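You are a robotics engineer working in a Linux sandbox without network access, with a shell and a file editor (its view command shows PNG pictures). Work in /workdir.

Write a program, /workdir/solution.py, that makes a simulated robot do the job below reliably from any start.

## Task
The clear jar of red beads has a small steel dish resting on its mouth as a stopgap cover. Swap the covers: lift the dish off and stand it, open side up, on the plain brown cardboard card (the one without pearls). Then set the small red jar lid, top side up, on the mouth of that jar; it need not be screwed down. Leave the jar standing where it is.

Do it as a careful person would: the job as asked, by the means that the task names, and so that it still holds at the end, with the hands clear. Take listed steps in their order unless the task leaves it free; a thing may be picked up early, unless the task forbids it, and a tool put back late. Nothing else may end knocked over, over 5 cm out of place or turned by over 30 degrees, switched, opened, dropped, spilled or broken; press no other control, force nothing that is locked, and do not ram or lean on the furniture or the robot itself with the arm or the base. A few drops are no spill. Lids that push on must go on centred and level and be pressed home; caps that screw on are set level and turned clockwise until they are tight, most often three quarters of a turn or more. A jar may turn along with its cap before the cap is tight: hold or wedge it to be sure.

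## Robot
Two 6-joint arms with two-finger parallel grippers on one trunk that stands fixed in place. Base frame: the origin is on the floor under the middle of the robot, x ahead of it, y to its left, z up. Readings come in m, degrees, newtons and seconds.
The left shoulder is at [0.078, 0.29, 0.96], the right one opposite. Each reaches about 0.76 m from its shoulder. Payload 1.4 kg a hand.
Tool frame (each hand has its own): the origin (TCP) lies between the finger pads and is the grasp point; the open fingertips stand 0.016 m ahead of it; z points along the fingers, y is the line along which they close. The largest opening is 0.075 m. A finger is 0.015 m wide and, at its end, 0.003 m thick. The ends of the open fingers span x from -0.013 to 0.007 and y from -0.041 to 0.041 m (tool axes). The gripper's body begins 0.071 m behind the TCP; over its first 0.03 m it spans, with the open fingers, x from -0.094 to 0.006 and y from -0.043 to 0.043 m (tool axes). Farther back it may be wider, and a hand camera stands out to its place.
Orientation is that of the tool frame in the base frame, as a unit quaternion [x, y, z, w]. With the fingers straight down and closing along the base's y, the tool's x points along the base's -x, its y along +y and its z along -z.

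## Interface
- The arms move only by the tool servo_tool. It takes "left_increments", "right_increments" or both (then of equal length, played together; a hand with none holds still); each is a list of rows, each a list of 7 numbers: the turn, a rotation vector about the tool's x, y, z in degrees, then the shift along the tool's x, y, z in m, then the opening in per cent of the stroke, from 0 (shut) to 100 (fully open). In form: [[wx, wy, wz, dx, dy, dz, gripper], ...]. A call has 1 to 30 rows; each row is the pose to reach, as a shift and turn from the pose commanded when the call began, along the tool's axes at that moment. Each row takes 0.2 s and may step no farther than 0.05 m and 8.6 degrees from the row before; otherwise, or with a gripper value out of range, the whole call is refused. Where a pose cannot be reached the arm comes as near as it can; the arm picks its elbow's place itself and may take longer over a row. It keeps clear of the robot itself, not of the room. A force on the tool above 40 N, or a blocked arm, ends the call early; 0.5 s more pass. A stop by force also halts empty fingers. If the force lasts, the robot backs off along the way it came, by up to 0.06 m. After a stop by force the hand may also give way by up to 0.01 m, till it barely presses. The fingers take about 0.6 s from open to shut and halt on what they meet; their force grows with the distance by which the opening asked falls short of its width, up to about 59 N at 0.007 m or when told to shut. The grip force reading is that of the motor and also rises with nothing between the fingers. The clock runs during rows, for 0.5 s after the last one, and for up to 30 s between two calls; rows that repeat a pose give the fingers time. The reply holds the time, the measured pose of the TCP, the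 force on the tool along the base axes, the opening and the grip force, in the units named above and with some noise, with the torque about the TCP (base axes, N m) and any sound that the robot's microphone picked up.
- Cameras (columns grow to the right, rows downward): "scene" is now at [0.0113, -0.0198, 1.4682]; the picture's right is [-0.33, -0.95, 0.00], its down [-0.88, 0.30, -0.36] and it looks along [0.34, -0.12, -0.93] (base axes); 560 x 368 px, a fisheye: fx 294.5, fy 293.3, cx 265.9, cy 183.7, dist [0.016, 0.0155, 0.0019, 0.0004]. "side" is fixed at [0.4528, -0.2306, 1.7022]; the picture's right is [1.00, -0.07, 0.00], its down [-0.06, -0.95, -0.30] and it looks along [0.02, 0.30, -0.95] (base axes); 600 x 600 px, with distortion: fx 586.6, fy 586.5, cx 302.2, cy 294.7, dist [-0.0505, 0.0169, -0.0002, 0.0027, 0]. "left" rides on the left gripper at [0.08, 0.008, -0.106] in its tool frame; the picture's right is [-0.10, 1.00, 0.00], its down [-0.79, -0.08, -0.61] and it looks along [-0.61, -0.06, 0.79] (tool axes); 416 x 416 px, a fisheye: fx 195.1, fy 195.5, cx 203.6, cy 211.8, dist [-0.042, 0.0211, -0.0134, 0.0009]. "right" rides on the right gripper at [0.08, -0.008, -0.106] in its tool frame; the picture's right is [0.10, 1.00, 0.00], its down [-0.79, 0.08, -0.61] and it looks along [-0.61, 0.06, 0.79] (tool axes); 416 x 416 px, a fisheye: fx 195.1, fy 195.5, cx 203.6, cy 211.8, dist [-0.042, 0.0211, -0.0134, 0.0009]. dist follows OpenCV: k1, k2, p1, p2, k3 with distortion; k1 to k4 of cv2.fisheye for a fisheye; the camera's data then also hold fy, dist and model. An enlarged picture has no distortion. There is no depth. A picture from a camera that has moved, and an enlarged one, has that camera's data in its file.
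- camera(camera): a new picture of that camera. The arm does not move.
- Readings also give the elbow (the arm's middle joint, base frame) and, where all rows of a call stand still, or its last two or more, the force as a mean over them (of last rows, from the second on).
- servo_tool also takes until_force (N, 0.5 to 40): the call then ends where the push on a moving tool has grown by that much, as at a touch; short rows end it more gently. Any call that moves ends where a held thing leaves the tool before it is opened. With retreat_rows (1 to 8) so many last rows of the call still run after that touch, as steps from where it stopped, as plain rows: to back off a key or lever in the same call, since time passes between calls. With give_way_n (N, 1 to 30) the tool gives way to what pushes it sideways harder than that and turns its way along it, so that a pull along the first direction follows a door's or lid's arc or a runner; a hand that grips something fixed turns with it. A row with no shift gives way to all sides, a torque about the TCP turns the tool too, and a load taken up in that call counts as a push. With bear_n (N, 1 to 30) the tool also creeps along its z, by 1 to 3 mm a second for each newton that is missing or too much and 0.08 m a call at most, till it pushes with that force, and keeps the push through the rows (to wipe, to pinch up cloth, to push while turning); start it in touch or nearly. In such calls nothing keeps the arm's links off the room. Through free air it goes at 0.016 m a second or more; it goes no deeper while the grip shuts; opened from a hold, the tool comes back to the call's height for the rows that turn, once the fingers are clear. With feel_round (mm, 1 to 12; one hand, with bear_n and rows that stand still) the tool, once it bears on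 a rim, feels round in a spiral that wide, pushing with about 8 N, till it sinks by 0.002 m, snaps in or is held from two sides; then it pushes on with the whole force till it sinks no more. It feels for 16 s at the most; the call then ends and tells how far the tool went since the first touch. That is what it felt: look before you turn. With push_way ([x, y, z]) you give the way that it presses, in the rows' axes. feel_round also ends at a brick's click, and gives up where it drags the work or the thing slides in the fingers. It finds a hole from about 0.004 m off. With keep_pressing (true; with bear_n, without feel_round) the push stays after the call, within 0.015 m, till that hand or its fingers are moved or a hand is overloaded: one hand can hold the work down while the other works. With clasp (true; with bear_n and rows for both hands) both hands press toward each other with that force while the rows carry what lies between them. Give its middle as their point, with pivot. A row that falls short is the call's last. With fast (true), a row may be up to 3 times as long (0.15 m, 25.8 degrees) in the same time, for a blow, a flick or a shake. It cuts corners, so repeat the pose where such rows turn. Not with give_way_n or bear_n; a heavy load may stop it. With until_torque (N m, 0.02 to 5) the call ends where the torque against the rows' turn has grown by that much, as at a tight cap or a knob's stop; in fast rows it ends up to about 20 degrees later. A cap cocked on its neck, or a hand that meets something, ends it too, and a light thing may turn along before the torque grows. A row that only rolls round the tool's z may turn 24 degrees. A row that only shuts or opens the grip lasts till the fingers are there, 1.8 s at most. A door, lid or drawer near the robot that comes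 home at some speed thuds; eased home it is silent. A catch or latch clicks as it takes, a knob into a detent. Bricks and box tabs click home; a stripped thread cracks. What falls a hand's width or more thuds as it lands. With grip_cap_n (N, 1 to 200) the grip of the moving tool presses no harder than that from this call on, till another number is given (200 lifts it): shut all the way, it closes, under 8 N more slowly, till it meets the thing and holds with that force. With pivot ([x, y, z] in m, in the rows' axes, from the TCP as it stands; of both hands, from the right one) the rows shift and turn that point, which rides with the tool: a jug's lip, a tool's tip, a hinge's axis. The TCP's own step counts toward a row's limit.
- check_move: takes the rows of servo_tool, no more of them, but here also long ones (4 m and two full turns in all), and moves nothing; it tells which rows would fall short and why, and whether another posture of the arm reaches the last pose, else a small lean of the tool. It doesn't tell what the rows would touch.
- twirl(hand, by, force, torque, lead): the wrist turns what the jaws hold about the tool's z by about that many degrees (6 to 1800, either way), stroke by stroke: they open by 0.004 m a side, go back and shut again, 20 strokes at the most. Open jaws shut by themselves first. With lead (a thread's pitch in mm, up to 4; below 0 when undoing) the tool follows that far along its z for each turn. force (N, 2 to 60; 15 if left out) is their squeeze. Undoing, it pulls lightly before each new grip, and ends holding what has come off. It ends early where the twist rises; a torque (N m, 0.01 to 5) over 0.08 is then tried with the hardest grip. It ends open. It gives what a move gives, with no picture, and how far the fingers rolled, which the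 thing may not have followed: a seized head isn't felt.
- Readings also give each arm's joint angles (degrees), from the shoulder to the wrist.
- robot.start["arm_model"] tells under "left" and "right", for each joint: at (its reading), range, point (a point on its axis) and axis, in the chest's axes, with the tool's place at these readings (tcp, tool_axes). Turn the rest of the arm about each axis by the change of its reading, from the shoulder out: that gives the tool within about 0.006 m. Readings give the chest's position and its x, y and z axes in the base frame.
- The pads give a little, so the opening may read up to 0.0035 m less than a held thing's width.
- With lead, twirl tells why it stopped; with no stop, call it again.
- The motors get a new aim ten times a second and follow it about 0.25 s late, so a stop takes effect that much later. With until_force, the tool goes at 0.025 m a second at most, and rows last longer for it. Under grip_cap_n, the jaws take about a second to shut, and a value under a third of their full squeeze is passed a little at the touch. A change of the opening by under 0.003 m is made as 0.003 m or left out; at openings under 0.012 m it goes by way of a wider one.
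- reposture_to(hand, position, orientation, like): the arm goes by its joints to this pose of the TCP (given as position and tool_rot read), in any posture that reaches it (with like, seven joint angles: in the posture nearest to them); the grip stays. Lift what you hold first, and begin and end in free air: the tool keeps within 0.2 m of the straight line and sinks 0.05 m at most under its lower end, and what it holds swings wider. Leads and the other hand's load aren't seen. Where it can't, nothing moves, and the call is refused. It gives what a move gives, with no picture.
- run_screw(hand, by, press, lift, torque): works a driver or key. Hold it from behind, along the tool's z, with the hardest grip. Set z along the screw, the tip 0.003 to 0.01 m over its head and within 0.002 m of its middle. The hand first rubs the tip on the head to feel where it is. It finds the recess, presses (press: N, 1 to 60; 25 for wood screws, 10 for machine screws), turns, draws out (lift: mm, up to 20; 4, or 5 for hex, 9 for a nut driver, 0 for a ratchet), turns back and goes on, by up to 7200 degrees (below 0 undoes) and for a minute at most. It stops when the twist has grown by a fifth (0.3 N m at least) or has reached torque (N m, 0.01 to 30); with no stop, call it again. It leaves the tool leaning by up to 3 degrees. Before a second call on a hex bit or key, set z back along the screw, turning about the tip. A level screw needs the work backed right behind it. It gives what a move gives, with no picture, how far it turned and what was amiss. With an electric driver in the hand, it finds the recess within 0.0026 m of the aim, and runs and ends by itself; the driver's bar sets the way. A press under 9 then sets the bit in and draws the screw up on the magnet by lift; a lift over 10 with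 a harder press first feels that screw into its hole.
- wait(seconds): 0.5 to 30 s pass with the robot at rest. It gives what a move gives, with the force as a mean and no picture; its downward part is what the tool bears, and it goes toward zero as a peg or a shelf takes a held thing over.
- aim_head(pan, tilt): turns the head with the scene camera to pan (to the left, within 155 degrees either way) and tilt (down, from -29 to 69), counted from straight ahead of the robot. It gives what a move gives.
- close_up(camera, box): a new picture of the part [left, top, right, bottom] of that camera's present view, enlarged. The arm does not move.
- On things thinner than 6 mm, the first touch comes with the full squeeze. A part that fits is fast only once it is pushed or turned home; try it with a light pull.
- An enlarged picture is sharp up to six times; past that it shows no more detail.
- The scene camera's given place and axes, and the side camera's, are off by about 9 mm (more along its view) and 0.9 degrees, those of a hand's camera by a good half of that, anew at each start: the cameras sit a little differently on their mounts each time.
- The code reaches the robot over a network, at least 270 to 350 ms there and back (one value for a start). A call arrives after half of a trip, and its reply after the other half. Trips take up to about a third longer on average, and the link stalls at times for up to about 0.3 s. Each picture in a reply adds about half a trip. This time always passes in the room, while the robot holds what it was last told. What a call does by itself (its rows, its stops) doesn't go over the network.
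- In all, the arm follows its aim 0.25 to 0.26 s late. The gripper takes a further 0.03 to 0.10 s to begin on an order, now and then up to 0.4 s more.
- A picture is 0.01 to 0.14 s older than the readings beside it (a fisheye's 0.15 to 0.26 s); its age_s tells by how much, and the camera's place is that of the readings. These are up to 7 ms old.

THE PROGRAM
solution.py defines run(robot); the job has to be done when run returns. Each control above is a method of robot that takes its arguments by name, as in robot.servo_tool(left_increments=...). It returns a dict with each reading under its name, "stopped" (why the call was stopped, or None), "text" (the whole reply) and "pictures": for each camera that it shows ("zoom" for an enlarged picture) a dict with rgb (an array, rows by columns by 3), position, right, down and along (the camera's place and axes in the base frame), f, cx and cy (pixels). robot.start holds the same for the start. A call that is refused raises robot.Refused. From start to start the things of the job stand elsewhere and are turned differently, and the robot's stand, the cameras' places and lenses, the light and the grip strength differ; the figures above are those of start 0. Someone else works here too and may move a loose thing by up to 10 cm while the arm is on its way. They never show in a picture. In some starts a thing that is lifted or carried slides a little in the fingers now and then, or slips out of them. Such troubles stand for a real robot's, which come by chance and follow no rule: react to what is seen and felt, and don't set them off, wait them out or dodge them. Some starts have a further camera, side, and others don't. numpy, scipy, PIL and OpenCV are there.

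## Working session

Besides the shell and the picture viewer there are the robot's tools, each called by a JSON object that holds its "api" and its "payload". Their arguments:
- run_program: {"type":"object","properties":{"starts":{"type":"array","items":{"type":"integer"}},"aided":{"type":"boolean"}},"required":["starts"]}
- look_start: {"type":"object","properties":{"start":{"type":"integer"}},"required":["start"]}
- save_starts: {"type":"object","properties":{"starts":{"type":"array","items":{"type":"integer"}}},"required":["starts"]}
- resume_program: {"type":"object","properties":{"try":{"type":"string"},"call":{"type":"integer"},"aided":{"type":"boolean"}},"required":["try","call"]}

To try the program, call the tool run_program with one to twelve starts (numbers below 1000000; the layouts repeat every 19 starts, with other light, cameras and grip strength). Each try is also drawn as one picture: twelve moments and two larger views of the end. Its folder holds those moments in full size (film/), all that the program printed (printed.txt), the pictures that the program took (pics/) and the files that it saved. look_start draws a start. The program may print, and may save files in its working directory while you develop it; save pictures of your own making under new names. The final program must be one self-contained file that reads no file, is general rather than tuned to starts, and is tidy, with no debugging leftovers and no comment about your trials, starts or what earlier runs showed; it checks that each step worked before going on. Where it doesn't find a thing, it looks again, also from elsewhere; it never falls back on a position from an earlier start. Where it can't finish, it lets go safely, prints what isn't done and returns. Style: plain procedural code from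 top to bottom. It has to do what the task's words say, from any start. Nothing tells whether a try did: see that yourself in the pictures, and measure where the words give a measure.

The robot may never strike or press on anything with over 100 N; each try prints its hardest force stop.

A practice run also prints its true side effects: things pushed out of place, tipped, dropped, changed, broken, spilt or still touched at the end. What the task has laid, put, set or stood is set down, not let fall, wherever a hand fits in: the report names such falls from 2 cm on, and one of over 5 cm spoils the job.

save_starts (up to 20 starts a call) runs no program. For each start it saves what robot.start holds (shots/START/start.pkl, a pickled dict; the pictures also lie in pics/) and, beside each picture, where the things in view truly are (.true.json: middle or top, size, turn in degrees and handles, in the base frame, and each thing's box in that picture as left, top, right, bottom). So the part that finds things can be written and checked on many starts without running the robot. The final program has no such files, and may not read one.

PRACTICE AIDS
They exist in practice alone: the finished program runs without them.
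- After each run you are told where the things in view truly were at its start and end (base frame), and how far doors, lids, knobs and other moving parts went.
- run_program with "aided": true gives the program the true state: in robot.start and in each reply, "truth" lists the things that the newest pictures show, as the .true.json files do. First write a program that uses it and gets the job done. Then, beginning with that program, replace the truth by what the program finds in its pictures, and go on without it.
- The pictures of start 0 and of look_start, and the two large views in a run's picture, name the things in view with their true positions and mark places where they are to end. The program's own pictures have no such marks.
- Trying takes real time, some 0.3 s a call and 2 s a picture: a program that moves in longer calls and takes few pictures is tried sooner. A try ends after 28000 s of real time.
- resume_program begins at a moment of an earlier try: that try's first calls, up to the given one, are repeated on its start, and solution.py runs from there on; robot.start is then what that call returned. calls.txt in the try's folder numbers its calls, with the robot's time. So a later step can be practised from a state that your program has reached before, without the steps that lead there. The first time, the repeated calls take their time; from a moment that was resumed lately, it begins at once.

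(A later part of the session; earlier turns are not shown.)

{"api": "run_program", "payload": {"starts": [241,242,243,244,245,246,247,252,271,255]}}

```text
start 241: the program ran to its end; ended at 401 s after 334 calls; force stops 0; side effects: none; picture: runs/042_start241/film.png
truly, at the start (base frame, m): steel dish middle [0.654, 0.031, 0.865], turned -100.0 degrees; plain winding card middle [0.52, 0.148, 0.761], turned 132.0 degrees; jar lid middle [0.6, -0.149, 0.766], turned -90.0 degrees; red bead jar middle [0.654, 0.031, 0.804], turned -100.0 degrees
truly, at the end (base frame, m): steel dish middle [0.519, 0.147, 0.779], turned -125.0 degrees; plain winding card middle [0.52, 0.148, 0.761], turned 132.0 degrees; jar lid middle [0.655, 0.032, 0.848], turned -78.0 degrees; red bead jar middle [0.655, 0.032, 0.804], turned -99.0 degrees
truly, parts that move: lower front lock turns from 0 (shut) to 80 (open) degrees: -0 at the start, -0 to -0 on the way, -0 at the end; upper front lock turns from 0 (shut) to 80 (open) degrees: -0 at the start, -0 to -0 on the way, -0 at the end
the lid does not go onto the neck
Done: the dish stands on the card and the lid sits on the jar.

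start 242: the program ran to its end; ended at 147 s after 118 calls; force stops 0; side effects: none; picture: runs/042_start242/film.png
truly, at the start (base frame, m): steel dish middle [0.453, 0.084, 0.865], turned 168.0 degrees; plain winding card middle [0.319, 0.248, 0.761], turned -86.0 degrees; jar lid middle [0.578, -0.012, 0.766], turned -45.0 degrees; red bead jar middle [0.453, 0.084, 0.804], turned 168.0 degrees; teal floss middle [0.347, 0.447, 0.761]; teal floss reel middle [0.272, 0.492, 0.786], turned -45.0 degrees; upper front lock middle [0.608, 0.371, 0.831], turned to -0.0 degrees (shut 0.0, open 80.0); front tripod leg middle [0.635, 0.4, 0.919], turned to -0.0 degrees (shut -1.0, open 16.0); front leg section middle [0.623, 0.387, 0.867], slid to -0.0 (shut 0.0, open 0.15); front leg foot section middle [0.618, 0.381, 0.846], slid to -0.0 (shut 0.0, open 0.15); lower front lock middle [0.603, 0.365, 0.805], turned to -0.0 degrees (shut 0.0, open 80.0); tilt lock knob middle [0.652, 0.442, 1.096], turned to 0.0 degrees (shut 0.0, open 120.0); front leg brace middle [0.644, 0.409, 0.846], turned to 0.0 degrees (shut -2.0, open 60.0); tripod middle [0.672, 0.439, 0.951], turned -45.0 degrees; pan head middle [0.674, 0.441, 1.083], turned to -0.0 degrees (shut 0.0, open 90.0); gold thread reel middle [0.503, 0.537, 0.786], turned -45.0 degrees
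truly, at the end (base frame, m): steel dish middle [0.317, 0.251, 0.779], turned -169.0 degrees; plain winding card middle [0.319, 0.248, 0.761], turned -86.0 degrees; jar lid middle [0.453, 0.084, 0.848], turned -28.0 degrees; red bead jar middle [0.453, 0.084, 0.804], turned 168.0 degrees; teal floss reel middle [0.272, 0.492, 0.786], turned -45.0 degrees; teal floss middle [0.347, 0.447, 0.761]; winder spindle middle [0.254, 0.594, 0.784], turned to 0.0 degrees (shut 0.0, open 360.0); winder crank middle [0.195, 0.653, 0.781], turned to 0.0 degrees (shut 0.0, open 360.0); gold thread reel middle [0.503, 0.537, 0.786], turned -45.0 degrees; thimble middle [0.307, 0.718, 0.771], turned -45.0 degrees; gold thread middle [0.514, 0.534, 0.76]; front tripod leg middle [0.635, 0.4, 0.919], turned to -0.0 degrees (shut -1.0, open 16.0); front leg section middle [0.623, 0.387, 0.867], slid to -0.0 (shut 0.0, open 0.15); upper front lock middle [0.608, 0.371, 0.831], turned to -0.0 degrees (shut 0.0, open 80.0); tilt lock knob middle [0.652, 0.442, 1.096], turned to 0.0 degrees (shut 0.0, open 120.0); front leg foot section middle [0.618, 0.381, 0.846], slid to -0.0 (shut 0.0, open 0.15)
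truly, parts that move: upper front lock turns from 0 (shut) to 80 (open) degrees: -0 at the start, -0 to -0 on the way, -0 at the end; front tripod leg turns from -1 (shut) to 16 (open) degrees: -0 at the start, -0 to -0 on the way, -0 at the end; front leg section slides from 0 (shut) to 150 (open) mm: -0 at the start, -0 to -0 on the way, -0 at the end; front leg foot section slides from 0 (shut) to 150 (open) mm: -0 at the start, -0 to -0 on the way, -0 at the end; lower front lock turns from 0 (shut) to 80 (open) degrees: -0 at the start, -0 to -0 on the way, -0 at the end; tilt lock knob turns from 0 (shut) to 120 (open) degrees: 0 at the start, 0 to 0 on the way, 0 at the end; front leg brace turns from -2 (shut) to 60 (open) degrees: 0 at the start, 0 to 0 on the way, 0 at the end; pan head turns from 0 (shut) to 90 (open) degrees: -0 at the start, -0 to -0 on the way, -0 at the end
Done: the dish stands on the card and the lid sits on the jar.

start 243: the program ran to its end; ended at 149 s after 114 calls; force stops 0; side effects: none; picture: runs/042_start243/film.png
truly, at the start (base frame, m): steel dish middle [0.509, -0.059, 0.865], turned 167.0 degrees; plain winding card middle [0.436, 0.021, 0.761], turned -52.0 degrees; jar lid middle [0.627, -0.203, 0.766], turned -45.0 degrees; red bead jar middle [0.509, -0.059, 0.804], turned 167.0 degrees; teal floss middle [0.311, 0.34, 0.761]; teal floss reel middle [0.237, 0.385, 0.786], turned -45.0 degrees; upper front lock middle [0.573, 0.264, 0.831], turned to -0.0 degrees (shut 0.0, open 80.0); lower front lock middle [0.567, 0.258, 0.805], turned to -0.0 degrees (shut 0.0, open 80.0); front leg section middle [0.587, 0.281, 0.867], slid to -0.0 (shut 0.0, open 0.15); front leg foot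 section middle [0.583, 0.275, 0.846], slid to -0.0 (shut 0.0, open 0.15); front tripod leg middle [0.6, 0.294, 0.919], turned to -0.0 degrees (shut -1.0, open 16.0); front leg brace middle [0.609, 0.303, 0.846], turned to 0.0 degrees (shut -2.0, open 60.0)
truly, at the end (base frame, m): steel dish middle [0.437, 0.018, 0.779], turned -177.0 degrees; plain winding card middle [0.436, 0.021, 0.761], turned -52.0 degrees; jar lid middle [0.509, -0.06, 0.848], turned -28.0 degrees; red bead jar middle [0.509, -0.06, 0.804], turned 167.0 degrees; teal floss reel middle [0.237, 0.385, 0.786], turned -45.0 degrees; winder spindle middle [0.219, 0.488, 0.784], turned to 0.0 degrees (shut 0.0, open 360.0); winder crank middle [0.16, 0.547, 0.781], turned to 0.0 degrees (shut 0.0, open 360.0); teal floss middle [0.311, 0.34, 0.761]; thimble middle [0.272, 0.612, 0.771], turned -45.0 degrees; gold thread reel middle [0.468, 0.431, 0.786], turned -45.0 degrees; gold thread middle [0.479, 0.428, 0.76]; teaspoon middle [0.308, 0.675, 0.767], turned -33.0 degrees; tilt lock knob middle [0.616, 0.336, 1.096], turned to 0.0 degrees (shut 0.0, open 120.0); front tripod leg middle [0.6, 0.294, 0.919], turned to -0.0 degrees (shut -1.0, open 16.0); left tripod leg middle [0.622, 0.388, 0.919], turned to -0.0 degrees (shut -1.0, open 16.0); front leg section middle [0.587, 0.281, 0.867], slid to -0.0 (shut 0.0, open 0.15)
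truly, parts that move: upper front lock turns from 0 (shut) to 80 (open) degrees: -0 at the start, -0 to -0 on the way, -0 at the end; lower front lock turns from 0 (shut) to 80 (open) degrees: -0 at the start, -0 to -0 on the way, -0 at the end; front leg section slides from 0 (shut) to 150 (open) mm: -0 at the start, -0 to -0 on the way, -0 at the end; front leg foot section slides from 0 (shut) to 150 (open) mm: -0 at the start, -0 to -0 on the way, -0 at the end; front tripod leg turns from -1 (shut) to 16 (open) degrees: -0 at the start, -0 to -0 on the way, -0 at the end; front leg brace turns from -2 (shut) to 60 (open) degrees: 0 at the start, 0 to 0 on the way, 0 at the end; winder spindle turns from 0 (shut) to 360 (open) degrees: 0 at the start, 0 to 0 on the way, 0 at the end; winder crank turns from 0 (shut) to 360 (open) degrees: 0 at the start, 0 to 0 on the way, 0 at the end
Done: the dish stands on the card and the lid sits on the jar.

start 244: the program ran to its end; ended at 154 s after 114 calls; force stops 0; side effects: none; picture: runs/042_start244/film.png
truly, at the start (base frame, m): steel dish middle [0.549, 0.052, 0.865], turned -32.0 degrees; plain winding card middle [0.37, 0.268, 0.761], turned -152.0 degrees; jar lid middle [0.633, -0.018, 0.766], turned -45.0 degrees; red bead jar middle [0.549, 0.052, 0.804], turned -32.0 degrees; teal floss middle [0.347, 0.446, 0.761]; teal floss reel middle [0.272, 0.491, 0.786], turned -45.0 degrees; upper front lock middle [0.608, 0.37, 0.831], turned to -0.0 degrees (shut 0.0, open 80.0); lower front lock middle [0.603, 0.364, 0.805], turned to -0.0 degrees (shut 0.0, open 80.0); front leg foot section middle [0.618, 0.381, 0.846], slid to -0.0 (shut 0.0, open 0.15); front leg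 section middle [0.623, 0.387, 0.867], slid to -0.0 (shut 0.0, open 0.15); front tripod leg middle [0.635, 0.4, 0.919], turned to -0.0 degrees (shut -1.0, open 16.0); floss strand middle [0.685, 0.166, 0.76]; front leg brace middle [0.644, 0.409, 0.846], turned to 0.0 degrees (shut -2.0, open 60.0)
truly, at the end (base frame, m): steel dish middle [0.375, 0.27, 0.779], turned -11.0 degrees; plain winding card middle [0.37, 0.268, 0.761], turned -152.0 degrees; jar lid middle [0.549, 0.052, 0.848], turned -36.0 degrees; red bead jar middle [0.549, 0.052, 0.804], turned -32.0 degrees; teal floss reel middle [0.272, 0.491, 0.786], turned -45.0 degrees; teal floss middle [0.347, 0.446, 0.761]; winder spindle middle [0.255, 0.594, 0.784], turned to 0.0 degrees (shut 0.0, open 360.0); winder crank middle [0.196, 0.653, 0.781], turned to 0.0 degrees (shut 0.0, open 360.0); gold thread reel middle [0.503, 0.537, 0.786], turned -45.0 degrees; thimble middle [0.308, 0.718, 0.771], turned -45.0 degrees; gold thread middle [0.514, 0.534, 0.76]; front tripod leg middle [0.635, 0.4, 0.919], turned to -0.0 degrees (shut -1.0, open 16.0); front leg section middle [0.623, 0.387, 0.867], slid to -0.0 (shut 0.0, open 0.15); tilt lock knob middle [0.652, 0.442, 1.096], turned to 0.0 degrees (shut 0.0, open 120.0); upper front lock middle [0.608, 0.37, 0.831], turned to -0.0 degrees (shut 0.0, open 80.0); front leg foot section middle [0.618, 0.381, 0.846], slid to -0.0 (shut 0.0, open 0.15)
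truly, parts that move: upper front lock turns from 0 (shut) to 80 (open) degrees: -0 at the start, -0 to -0 on the way, -0 at the end; lower front lock turns from 0 (shut) to 80 (open) degrees: -0 at the start, -0 to -0 on the way, -0 at the end; front leg foot section slides from 0 (shut) to 150 (open) mm: -0 at the start, -0 to -0 on the way, -0 at the end; front leg section slides from 0 (shut) to 150 (open) mm: -0 at the start, -0 to -0 on the way, -0 at the end; front tripod leg turns from -1 (shut) to 16 (open) degrees: -0 at the start, -0 to -0 on the way, -0 at the end; front leg brace turns from -2 (shut) to 60 (open) degrees: 0 at the start, 0 to 0 on the way, 0 at the end; winder spindle turns from 0 (shut) to 360 (open) degrees: 0 at the start, 0 to 0 on the way, 0 at the end; winder crank turns from 0 (shut) to 360 (open) degrees: 0 at the start, 0 to 0 on the way, 0 at the end
Done: the dish stands on the card and the lid sits on the jar.

start 245: the program ran to its end; ended at 144 s after 115 calls; force stops 0; side effects: none; picture: runs/042_start245/film.png
truly, at the start (base frame, m): steel dish middle [0.45, 0.072, 0.865], turned 104.0 degrees; plain winding card middle [0.405, 0.246, 0.761], turned -37.0 degrees; jar lid middle [0.633, -0.138, 0.766], turned -45.0 degrees; red bead jar middle [0.45, 0.072, 0.804], turned 104.0 degrees; teal floss middle [0.347, 0.376, 0.761]; teal floss reel middle [0.272, 0.421, 0.786], turned -45.0 degrees; front tripod leg middle [0.635, 0.329, 0.919], turned to -0.0 degrees (shut -1.0, open 16.0); upper front lock middle [0.608, 0.3, 0.831], turned to -0.0 degrees (shut 0.0, open 80.0); front leg section middle [0.623, 0.316, 0.867], slid to -0.0 (shut 0.0, open 0.15); front leg foot section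 middle [0.618, 0.311, 0.846], slid to -0.0 (shut 0.0, open 0.15); lower front lock middle [0.603, 0.294, 0.805], turned to -0.0 degrees (shut 0.0, open 80.0); winder spindle middle [0.254, 0.523, 0.784], turned to 0.0 degrees (shut 0.0, open 360.0); tilt lock knob middle [0.652, 0.371, 1.096], turned to 0.0 degrees (shut 0.0, open 120.0); gold thread reel middle [0.503, 0.467, 0.786], turned -45.0 degrees; tripod middle [0.672, 0.368, 0.951], turned -45.0 degrees; front leg brace middle [0.644, 0.339, 0.846], turned to 0.0 degrees (shut -2.0, open 60.0)
truly, at the end (base frame, m): steel dish middle [0.404, 0.249, 0.779], turned 127.0 degrees; plain winding card middle [0.405, 0.245, 0.761], turned -37.0 degrees; jar lid middle [0.451, 0.072, 0.848], turned -19.0 degrees; red bead jar middle [0.451, 0.072, 0.804], turned 105.0 degrees; teal floss reel middle [0.272, 0.421, 0.786], turned -45.0 degrees; winder spindle middle [0.254, 0.523, 0.784], turned to 0.0 degrees (shut 0.0, open 360.0); winder crank middle [0.195, 0.582, 0.781], turned to 0.0 degrees (shut 0.0, open 360.0); teal floss middle [0.347, 0.376, 0.761]; thimble middle [0.307, 0.647, 0.771], turned -45.0 degrees; gold thread reel middle [0.503, 0.467, 0.786], turned -45.0 degrees; gold thread middle [0.514, 0.464, 0.76]; teaspoon middle [0.343, 0.711, 0.767], turned -33.0 degrees; tilt lock knob middle [0.652, 0.371, 1.096], turned to 0.0 degrees (shut 0.0, open 120.0); front tripod leg middle [0.635, 0.329, 0.919], turned to -0.0 degrees (shut -1.0, open 16.0); front leg section middle [0.623, 0.316, 0.867], slid to -0.0 (shut 0.0, open 0.15)
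truly, parts that move: front tripod leg turns from -1 (shut) to 16 (open) degrees: -0 at the start, -0 to -0 on the way, -0 at the end; upper front lock turns from 0 (shut) to 80 (open) degrees: -0 at the start, -0 to -0 on the way, -0 at the end; front leg section slides from 0 (shut) to 150 (open) mm: -0 at the start, -0 to -0 on the way, -0 at the end; front leg foot section slides from 0 (shut) to 150 (open) mm: -0 at the start, -0 to -0 on the way, -0 at the end; lower front lock turns from 0 (shut) to 80 (open) degrees: -0 at the start, -0 to -0 on the way, -0 at the end; winder spindle turns from 0 (shut) to 360 (open) degrees: 0 at the start, 0 to 0 on the way, 0 at the end; tilt lock knob turns from 0 (shut) to 120 (open) degrees: 0 at the start, 0 to 0 on the way, 0 at the end; front leg brace turns from -2 (shut) to 60 (open) degrees: 0 at the start, 0 to 0 on the way, 0 at the end
Done: the dish stands on the card and the lid sits on the jar.

start 246: the program ran to its end; ended at 284 s after 218 calls; force stops 0; side effects: none; picture: runs/042_start246/film.png
truly, at the start (base frame, m): steel dish middle [0.577, 0.184, 0.865], turned 16.0 degrees; plain winding card middle [0.344, 0.163, 0.761], turned 177.0 degrees; jar lid middle [0.628, 0.048, 0.766], turned -45.0 degrees; red bead jar middle [0.577, 0.184, 0.804], turned 16.0 degrees; teal floss middle [0.347, 0.517, 0.761]; teal floss reel middle [0.272, 0.562, 0.786], turned -45.0 degrees; upper front lock middle [0.608, 0.441, 0.831], turned to -0.0 degrees (shut 0.0, open 80.0); lower front lock middle [0.603, 0.435, 0.805], turned to -0.0 degrees (shut 0.0, open 80.0); front leg section middle [0.623, 0.458, 0.867], slid to -0.0 (shut 0.0, open 0.15); front leg foot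 section middle [0.618, 0.452, 0.846], slid to -0.0 (shut 0.0, open 0.15); front tripod leg middle [0.635, 0.471, 0.919], turned to -0.0 degrees (shut -1.0, open 16.0); front leg brace middle [0.644, 0.48, 0.846], turned to 0.0 degrees (shut -2.0, open 60.0); winder spindle middle [0.255, 0.665, 0.784], turned to 0.0 degrees (shut 0.0, open 360.0); gold thread reel middle [0.503, 0.608, 0.786], turned -45.0 degrees
truly, at the end (base frame, m): steel dish middle [0.345, 0.166, 0.779], turned -17.0 degrees; plain winding card middle [0.344, 0.163, 0.761], turned 177.0 degrees; jar lid middle [0.576, 0.183, 0.848], turned -40.0 degrees; red bead jar middle [0.576, 0.183, 0.804], turned 17.0 degrees; teal floss reel middle [0.272, 0.562, 0.786], turned -45.0 degrees; teal floss middle [0.347, 0.517, 0.761]; winder spindle middle [0.255, 0.665, 0.784], turned to 0.0 degrees (shut 0.0, open 360.0); winder crank middle [0.196, 0.724, 0.781], turned to 0.0 degrees (shut 0.0, open 360.0); gold thread reel middle [0.503, 0.608, 0.786], turned -45.0 degrees; front tripod leg middle [0.635, 0.471, 0.919], turned to -0.0 degrees (shut -1.0, open 16.0); front leg section middle [0.623, 0.458, 0.867], slid to -0.0 (shut 0.0, open 0.15); upper front lock middle [0.608, 0.441, 0.831], turned to -0.0 degrees (shut 0.0, open 80.0); gold thread middle [0.514, 0.605, 0.76]; front leg foot section middle [0.618, 0.452, 0.846], slid to -0.0 (shut 0.0, open 0.15); lower front lock middle [0.603, 0.435, 0.805], turned to -0.0 degrees (shut 0.0, open 80.0); tilt lock knob middle [0.652, 0.513, 1.096], turned to 0.0 degrees (shut 0.0, open 120.0)
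truly, parts that move: upper front lock turns from 0 (shut) to 80 (open) degrees: -0 at the start, -0 to -0 on the way, -0 at the end; lower front lock turns from 0 (shut) to 80 (open) degrees: -0 at the start, -0 to -0 on the way, -0 at the end; front leg section slides from 0 (shut) to 150 (open) mm: -0 at the start, -0 to -0 on the way, -0 at the end; front leg foot section slides from 0 (shut) to 150 (open) mm: -0 at the start, -0 to -0 on the way, -0 at the end; front tripod leg turns from -1 (shut) to 16 (open) degrees: -0 at the start, -0 to -0 on the way, -0 at the end; front leg brace turns from -2 (shut) to 60 (open) degrees: 0 at the start, 0 to 0 on the way, 0 at the end; winder spindle turns from 0 (shut) to 360 (open) degrees: 0 at the start, 0 to 0 on the way, 0 at the end; winder crank turns from 0 (shut) to 360 (open) degrees: 0 at the start, 0 to 0 on the way, 0 at the end
the dish is not where it was
the dish is not where it was
the dish is no longer under the hand
Done: the dish stands on the card and the lid sits on the jar.

start 247: the program ran to its end; ended at 163 s after 116 calls; force stops 0; side effects: none; picture: runs/042_start247/film.png
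truly, at the start (base frame, m): steel dish middle [0.576, 0.025, 0.865], turned -131.0 degrees; plain winding card middle [0.428, 0.139, 0.761], turned -42.0 degrees; jar lid middle [0.706, -0.157, 0.766], turned -45.0 degrees; red bead jar middle [0.576, 0.025, 0.804], turned -131.0 degrees; teal floss reel middle [0.414, 0.421, 0.786], turned -45.0 degrees; teal floss middle [0.488, 0.376, 0.761]; winder spindle middle [0.396, 0.523, 0.784], turned to 0.0 degrees (shut 0.0, open 360.0)
truly, at the end (base frame, m): steel dish middle [0.429, 0.139, 0.779], turned -142.0 degrees; plain winding card middle [0.428, 0.139, 0.761], turned -42.0 degrees; jar lid middle [0.576, 0.026, 0.848], turned -24.0 degrees; red bead jar middle [0.576, 0.026, 0.804], turned -131.0 degrees; teal floss reel middle [0.414, 0.421, 0.786], turned -45.0 degrees; winder crank middle [0.337, 0.582, 0.781], turned to 0.0 degrees (shut 0.0, open 360.0); winder spindle middle [0.396, 0.523, 0.784], turned to 0.0 degrees (shut 0.0, open 360.0); teal floss middle [0.488, 0.376, 0.761]; thimble middle [0.449, 0.647, 0.771], turned -45.0 degrees
truly, parts that move: winder spindle turns from 0 (shut) to 360 (open) degrees: 0 at the start, 0 to 0 on the way, 0 at the end; winder crank turns from 0 (shut) to 360 (open) degrees: 0 at the start, 0 to 0 on the way, 0 at the end; upper front lock turns from 0 (shut) to 80 (open) degrees: -0 at the start, -0 to -0 on the way, -0 at the end; front leg section slides from 0 (shut) to 150 (open) mm: -0 at the start, -0 to -0 on the way, -0 at the end; lower front lock turns from 0 (shut) to 80 (open) degrees: -0 at the start, -0 to -0 on the way, -0 at the end; front leg foot section slides from 0 (shut) to 150 (open) mm: -0 at the start, -0 to -0 on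 the way, -0 at the end; front tripod leg turns from -1 (shut) to 16 (open) degrees: -0 at the start, -0 to -0 on the way, -0 at the end; front leg brace turns from -2 (shut) to 60 (open) degrees: 0 at the start, 0 to 0 on the way, 0 at the end
Done: the dish stands on the card and the lid sits on the jar.

start 252: the program ran to its end; ended at 141 s after 111 calls; force stops 0; side effects: none; picture: runs/042_start252/film.png
truly, at the start (base frame, m): steel dish middle [0.53, 0.033, 0.865], turned 144.0 degrees; plain winding card middle [0.406, 0.098, 0.761], turned -143.0 degrees; jar lid middle [0.599, -0.193, 0.766], turned -45.0 degrees; red bead jar middle [0.53, 0.033, 0.804], turned 144.0 degrees; teal floss middle [0.382, 0.34, 0.761]; teal floss reel middle [0.307, 0.385, 0.786], turned -45.0 degrees; upper front lock middle [0.643, 0.265, 0.831], turned to -0.0 degrees (shut 0.0, open 80.0); lower front lock middle [0.638, 0.259, 0.805], turned to -0.0 degrees (shut 0.0, open 80.0); front leg section middle [0.658, 0.281, 0.867], slid to -0.0 (shut 0.0, open 0.15); front leg foot section middle [0.654, 0.275, 0.846], slid to -0.0 (shut 0.0, open 0.15); front tripod leg middle [0.67, 0.294, 0.919], turned to -0.0 degrees (shut -1.0, open 16.0); winder spindle middle [0.29, 0.488, 0.784], turned to 0.0 degrees (shut 0.0, open 360.0); gold thread reel middle [0.538, 0.431, 0.786], turned -45.0 degrees; front leg brace middle [0.68, 0.303, 0.846], turned to 0.0 degrees (shut -2.0, open 60.0); gold thread middle [0.549, 0.428, 0.76]; tilt lock knob middle [0.687, 0.336, 1.096], turned to 0.0 degrees (shut 0.0, open 120.0)
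truly, at the end (base frame, m): steel dish middle [0.408, 0.099, 0.779], turned 144.0 degrees; plain winding card middle [0.406, 0.098, 0.761], turned -143.0 degrees; jar lid middle [0.528, 0.035, 0.848], turned -18.0 degrees; red bead jar middle [0.528, 0.035, 0.804], turned 143.0 degrees; teal floss reel middle [0.307, 0.385, 0.786], turned -45.0 degrees; winder spindle middle [0.29, 0.488, 0.784], turned to 0.0 degrees (shut 0.0, open 360.0); winder crank middle [0.231, 0.547, 0.781], turned to 0.0 degrees (shut 0.0, open 360.0); teal floss middle [0.382, 0.34, 0.761]; thimble middle [0.343, 0.612, 0.771], turned -45.0 degrees; gold thread reel middle [0.538, 0.431, 0.786], turned -45.0 degrees; teaspoon middle [0.378, 0.675, 0.767], turned -33.0 degrees; gold thread middle [0.549, 0.428, 0.76]
truly, parts that move: upper front lock turns from 0 (shut) to 80 (open) degrees: -0 at the start, -0 to -0 on the way, -0 at the end; lower front lock turns from 0 (shut) to 80 (open) degrees: -0 at the start, -0 to -0 on the way, -0 at the end; front leg section slides from 0 (shut) to 150 (open) mm: -0 at the start, -0 to -0 on the way, -0 at the end; front leg foot section slides from 0 (shut) to 150 (open) mm: -0 at the start, -0 to -0 on the way, -0 at the end; front tripod leg turns from -1 (shut) to 16 (open) degrees: -0 at the start, -0 to -0 on the way, -0 at the end; winder spindle turns from 0 (shut) to 360 (open) degrees: 0 at the start, 0 to 0 on the way, 0 at the end; front leg brace turns from -2 (shut) to 60 (open) degrees: 0 at the start, 0 to 0 on the way, 0 at the end; tilt lock knob turns from 0 (shut) to 120 (open) degrees: 0 at the start, 0 to 0 on the way, 0 at the end
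Done: the dish stands on the card and the lid sits on the jar.

start 271: the program ran to its end; ended at 146 s after 116 calls; force stops 0; side effects: none; picture: runs/042_start271/film.png
truly, at the start (base frame, m): steel dish middle [0.53, 0.033, 0.865], turned 143.0 degrees; plain winding card middle [0.406, 0.098, 0.761], turned -143.0 degrees; jar lid middle [0.599, -0.193, 0.766], turned -45.0 degrees; red bead jar middle [0.53, 0.033, 0.804], turned 143.0 degrees; teal floss reel middle [0.308, 0.385, 0.786], turned -45.0 degrees; teal floss middle [0.382, 0.34, 0.761]; winder spindle middle [0.29, 0.488, 0.784], turned to 0.0 degrees (shut 0.0, open 360.0)
truly, at the end (base frame, m): steel dish middle [0.407, 0.1, 0.779], turned 137.0 degrees; plain winding card middle [0.406, 0.098, 0.761], turned -143.0 degrees; jar lid middle [0.529, 0.032, 0.848], turned -22.0 degrees; red bead jar middle [0.529, 0.032, 0.804], turned 143.0 degrees; teal floss reel middle [0.308, 0.385, 0.786], turned -45.0 degrees; winder spindle middle [0.29, 0.488, 0.784], turned to 0.0 degrees (shut 0.0, open 360.0); winder crank middle [0.231, 0.547, 0.781], turned to 0.0 degrees (shut 0.0, open 360.0); teal floss middle [0.382, 0.34, 0.761]; thimble middle [0.343, 0.612, 0.771], turned -45.0 degrees; gold thread reel middle [0.539, 0.431, 0.786], turned -45.0 degrees; teaspoon middle [0.378, 0.675, 0.767], turned -33.0 degrees; gold thread middle [0.55, 0.428, 0.76]
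truly, parts that move: winder spindle turns from 0 (shut) to 360 (open) degrees: 0 at the start, 0 to 0 on the way, 0 at the end; winder crank turns from 0 (shut) to 360 (open) degrees: 0 at the start, 0 to 0 on the way, 0 at the end; upper front lock turns from 0 (shut) to 80 (open) degrees: -0 at the start, -0 to -0 on the way, -0 at the end; front leg section slides from 0 (shut) to 150 (open) mm: -0 at the start, -0 to -0 on the way, -0 at the end; front leg foot section slides from 0 (shut) to 150 (open) mm: -0 at the start, -0 to -0 on the way, -0 at the end; front tripod leg turns from -1 (shut) to 16 (open) degrees: -0 at the start, -0 to -0 on the way, -0 at the end; lower front lock turns from 0 (shut) to 80 (open) degrees: -0 at the start, -0 to -0 on the way, -0 at the end; front leg brace turns from -2 (shut) to 60 (open) degrees: 0 at the start, 0 to 0 on the way, 0 at the end
Done: the dish stands on the card and the lid sits on the jar.

start 255: the program ran to its end; ended at 162 s after 118 calls; force stops 0; side effects: none; picture: runs/042_start255/film.png
truly, at the start (base frame, m): steel dish middle [0.532, -0.085, 0.865], turned 102.0 degrees; plain winding card middle [0.474, 0.19, 0.761], turned 69.0 degrees; jar lid middle [0.68, -0.185, 0.766], turned -45.0 degrees; red bead jar middle [0.532, -0.085, 0.804], turned 102.0 degrees; teal floss middle [0.382, 0.34, 0.761]; teal floss reel middle [0.307, 0.385, 0.786], turned -45.0 degrees; upper front lock middle [0.643, 0.265, 0.831], turned to -0.0 degrees (shut 0.0, open 80.0); lower front lock middle [0.638, 0.259, 0.805], turned to -0.0 degrees (shut 0.0, open 80.0); front leg section middle [0.658, 0.281, 0.867], slid to -0.0 (shut 0.0, open 0.15); front leg foot section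 middle [0.654, 0.275, 0.846], slid to -0.0 (shut 0.0, open 0.15); front tripod leg middle [0.67, 0.294, 0.919], turned to -0.0 degrees (shut -1.0, open 16.0); winder spindle middle [0.29, 0.488, 0.784], turned to 0.0 degrees (shut 0.0, open 360.0); front leg brace middle [0.68, 0.303, 0.846], turned to 0.0 degrees (shut -2.0, open 60.0); gold thread reel middle [0.538, 0.431, 0.786], turned -45.0 degrees
truly, at the end (base frame, m): steel dish middle [0.475, 0.191, 0.779], turned 106.0 degrees; plain winding card middle [0.474, 0.19, 0.761], turned 69.0 degrees; jar lid middle [0.533, -0.084, 0.848], turned -30.0 degrees; red bead jar middle [0.533, -0.084, 0.804], turned 99.0 degrees; teal floss reel middle [0.307, 0.385, 0.786], turned -45.0 degrees; winder spindle middle [0.29, 0.488, 0.784], turned to 0.0 degrees (shut 0.0, open 360.0); winder crank middle [0.231, 0.547, 0.781], turned to 0.0 degrees (shut 0.0, open 360.0); teal floss middle [0.382, 0.34, 0.761]; thimble middle [0.343, 0.612, 0.771], turned -45.0 degrees; gold thread reel middle [0.538, 0.431, 0.786], turned -45.0 degrees; teaspoon middle [0.378, 0.675, 0.767], turned -33.0 degrees; gold thread middle [0.549, 0.428, 0.76]
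truly, parts that move: upper front lock turns from 0 (shut) to 80 (open) degrees: -0 at the start, -0 to -0 on the way, -0 at the end; lower front lock turns from 0 (shut) to 80 (open) degrees: -0 at the start, -0 to -0 on the way, -0 at the end; front leg section slides from 0 (shut) to 150 (open) mm: -0 at the start, -0 to -0 on the way, -0 at the end; front leg foot section slides from 0 (shut) to 150 (open) mm: -0 at the start, -0 to -0 on the way, -0 at the end; front tripod leg turns from -1 (shut) to 16 (open) degrees: -0 at the start, -0 to -0 on the way, -0 at the end; winder spindle turns from 0 (shut) to 360 (open) degrees: 0 at the start, 0 to 0 on the way, 0 at the end; front leg brace turns from -2 (shut) to 60 (open) degrees: 0 at the start, 0 to 0 on the way, 0 at the end; winder crank turns from 0 (shut) to 360 (open) degrees: 0 at the start, 0 to 0 on the way, 0 at the end
Done: the dish stands on the card and the lid sits on the jar.
```

```bash
cd /workdir && cmp core.py solution.py && cmp core_v8.py solution.py && echo same && wc -l solution.py && ls runs | tail -15 && cat runs/042_start246/printed.txt && cat runs/042_start241/printed.txt && ls runs/042_start246 runs/042_start246/pics | head -100
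```

```text
same
930 solution.py
037_start233
038_start233
039_start233
040_start233
041_start233
042_start241
042_start242
042_start243
042_start244
042_start245
042_start246
042_start247
042_start252
042_start255
042_start271
the dish is not where it was
the dish is not where it was
the dish is no longer under the hand
Done: the dish stands on the card and the lid sits on the jar.
the lid does not go onto the neck
Done: the dish stands on the card and the lid sits on the jar.
runs/042_start246:
calls.txt
film
film.png
pics
printed.txt
solution.py

runs/042_start246/pics:
000_left.json
000_left.png
000_right.json
000_right.png
000_scene.json
000_scene.png
000_side.json
000_side.png
001_zoom.json
001_zoom.png
002_zoom.json
002_zoom.png
007_scene.json
007_scene.png
008_zoom.json
008_zoom.png
009_zoom.json
009_zoom.png
010_zoom.json
010_zoom.png
011_zoom.json
011_zoom.png
012_zoom.json
012_zoom.png
013_zoom.json
013_zoom.png
016_scene.json
016_scene.png
017_zoom.json
017_zoom.png
018_zoom.json
018_zoom.png
022_zoom.json
022_zoom.png
024_zoom.json
024_zoom.png
031_scene.json
031_scene.png
032_zoom.json
032_zoom.png
033_zoom.json
033_zoom.png
034_zoom.json
034_zoom.png
035_zoom.json
035_zoom.png
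036_zoom.json
036_zoom.png
037_zoom.json
037_zoom.png
040_scene.json
040_scene.png
041_zoom.json
041_zoom.png
042_zoom.json
042_zoom.png
046_zoom.json
046_zoom.png
048_zoom.json
048_zoom.png
055_scene.json
055_scene.png
056_zoom.json
056_zoom.png
057_zoom.json
057_zoom.png
058_zoom.json
058_zoom.png
059_zoom.json
059_zoom.png
060_zoom.json
060_zoom.png
061_zoom.json
061_zoom.png
064_scene.json
064_scene.png
065_zoom.json
065_zoom.png
066_zoom.json
066_zoom.png
067_zoom.json
067_zoom.png
068_zoom.json
068_zoom.png
069_zoom.json
069_zoom.png
071_scene.json
071_scene.png
072_zoom.json
072_zoom.png
074_scene.json
```

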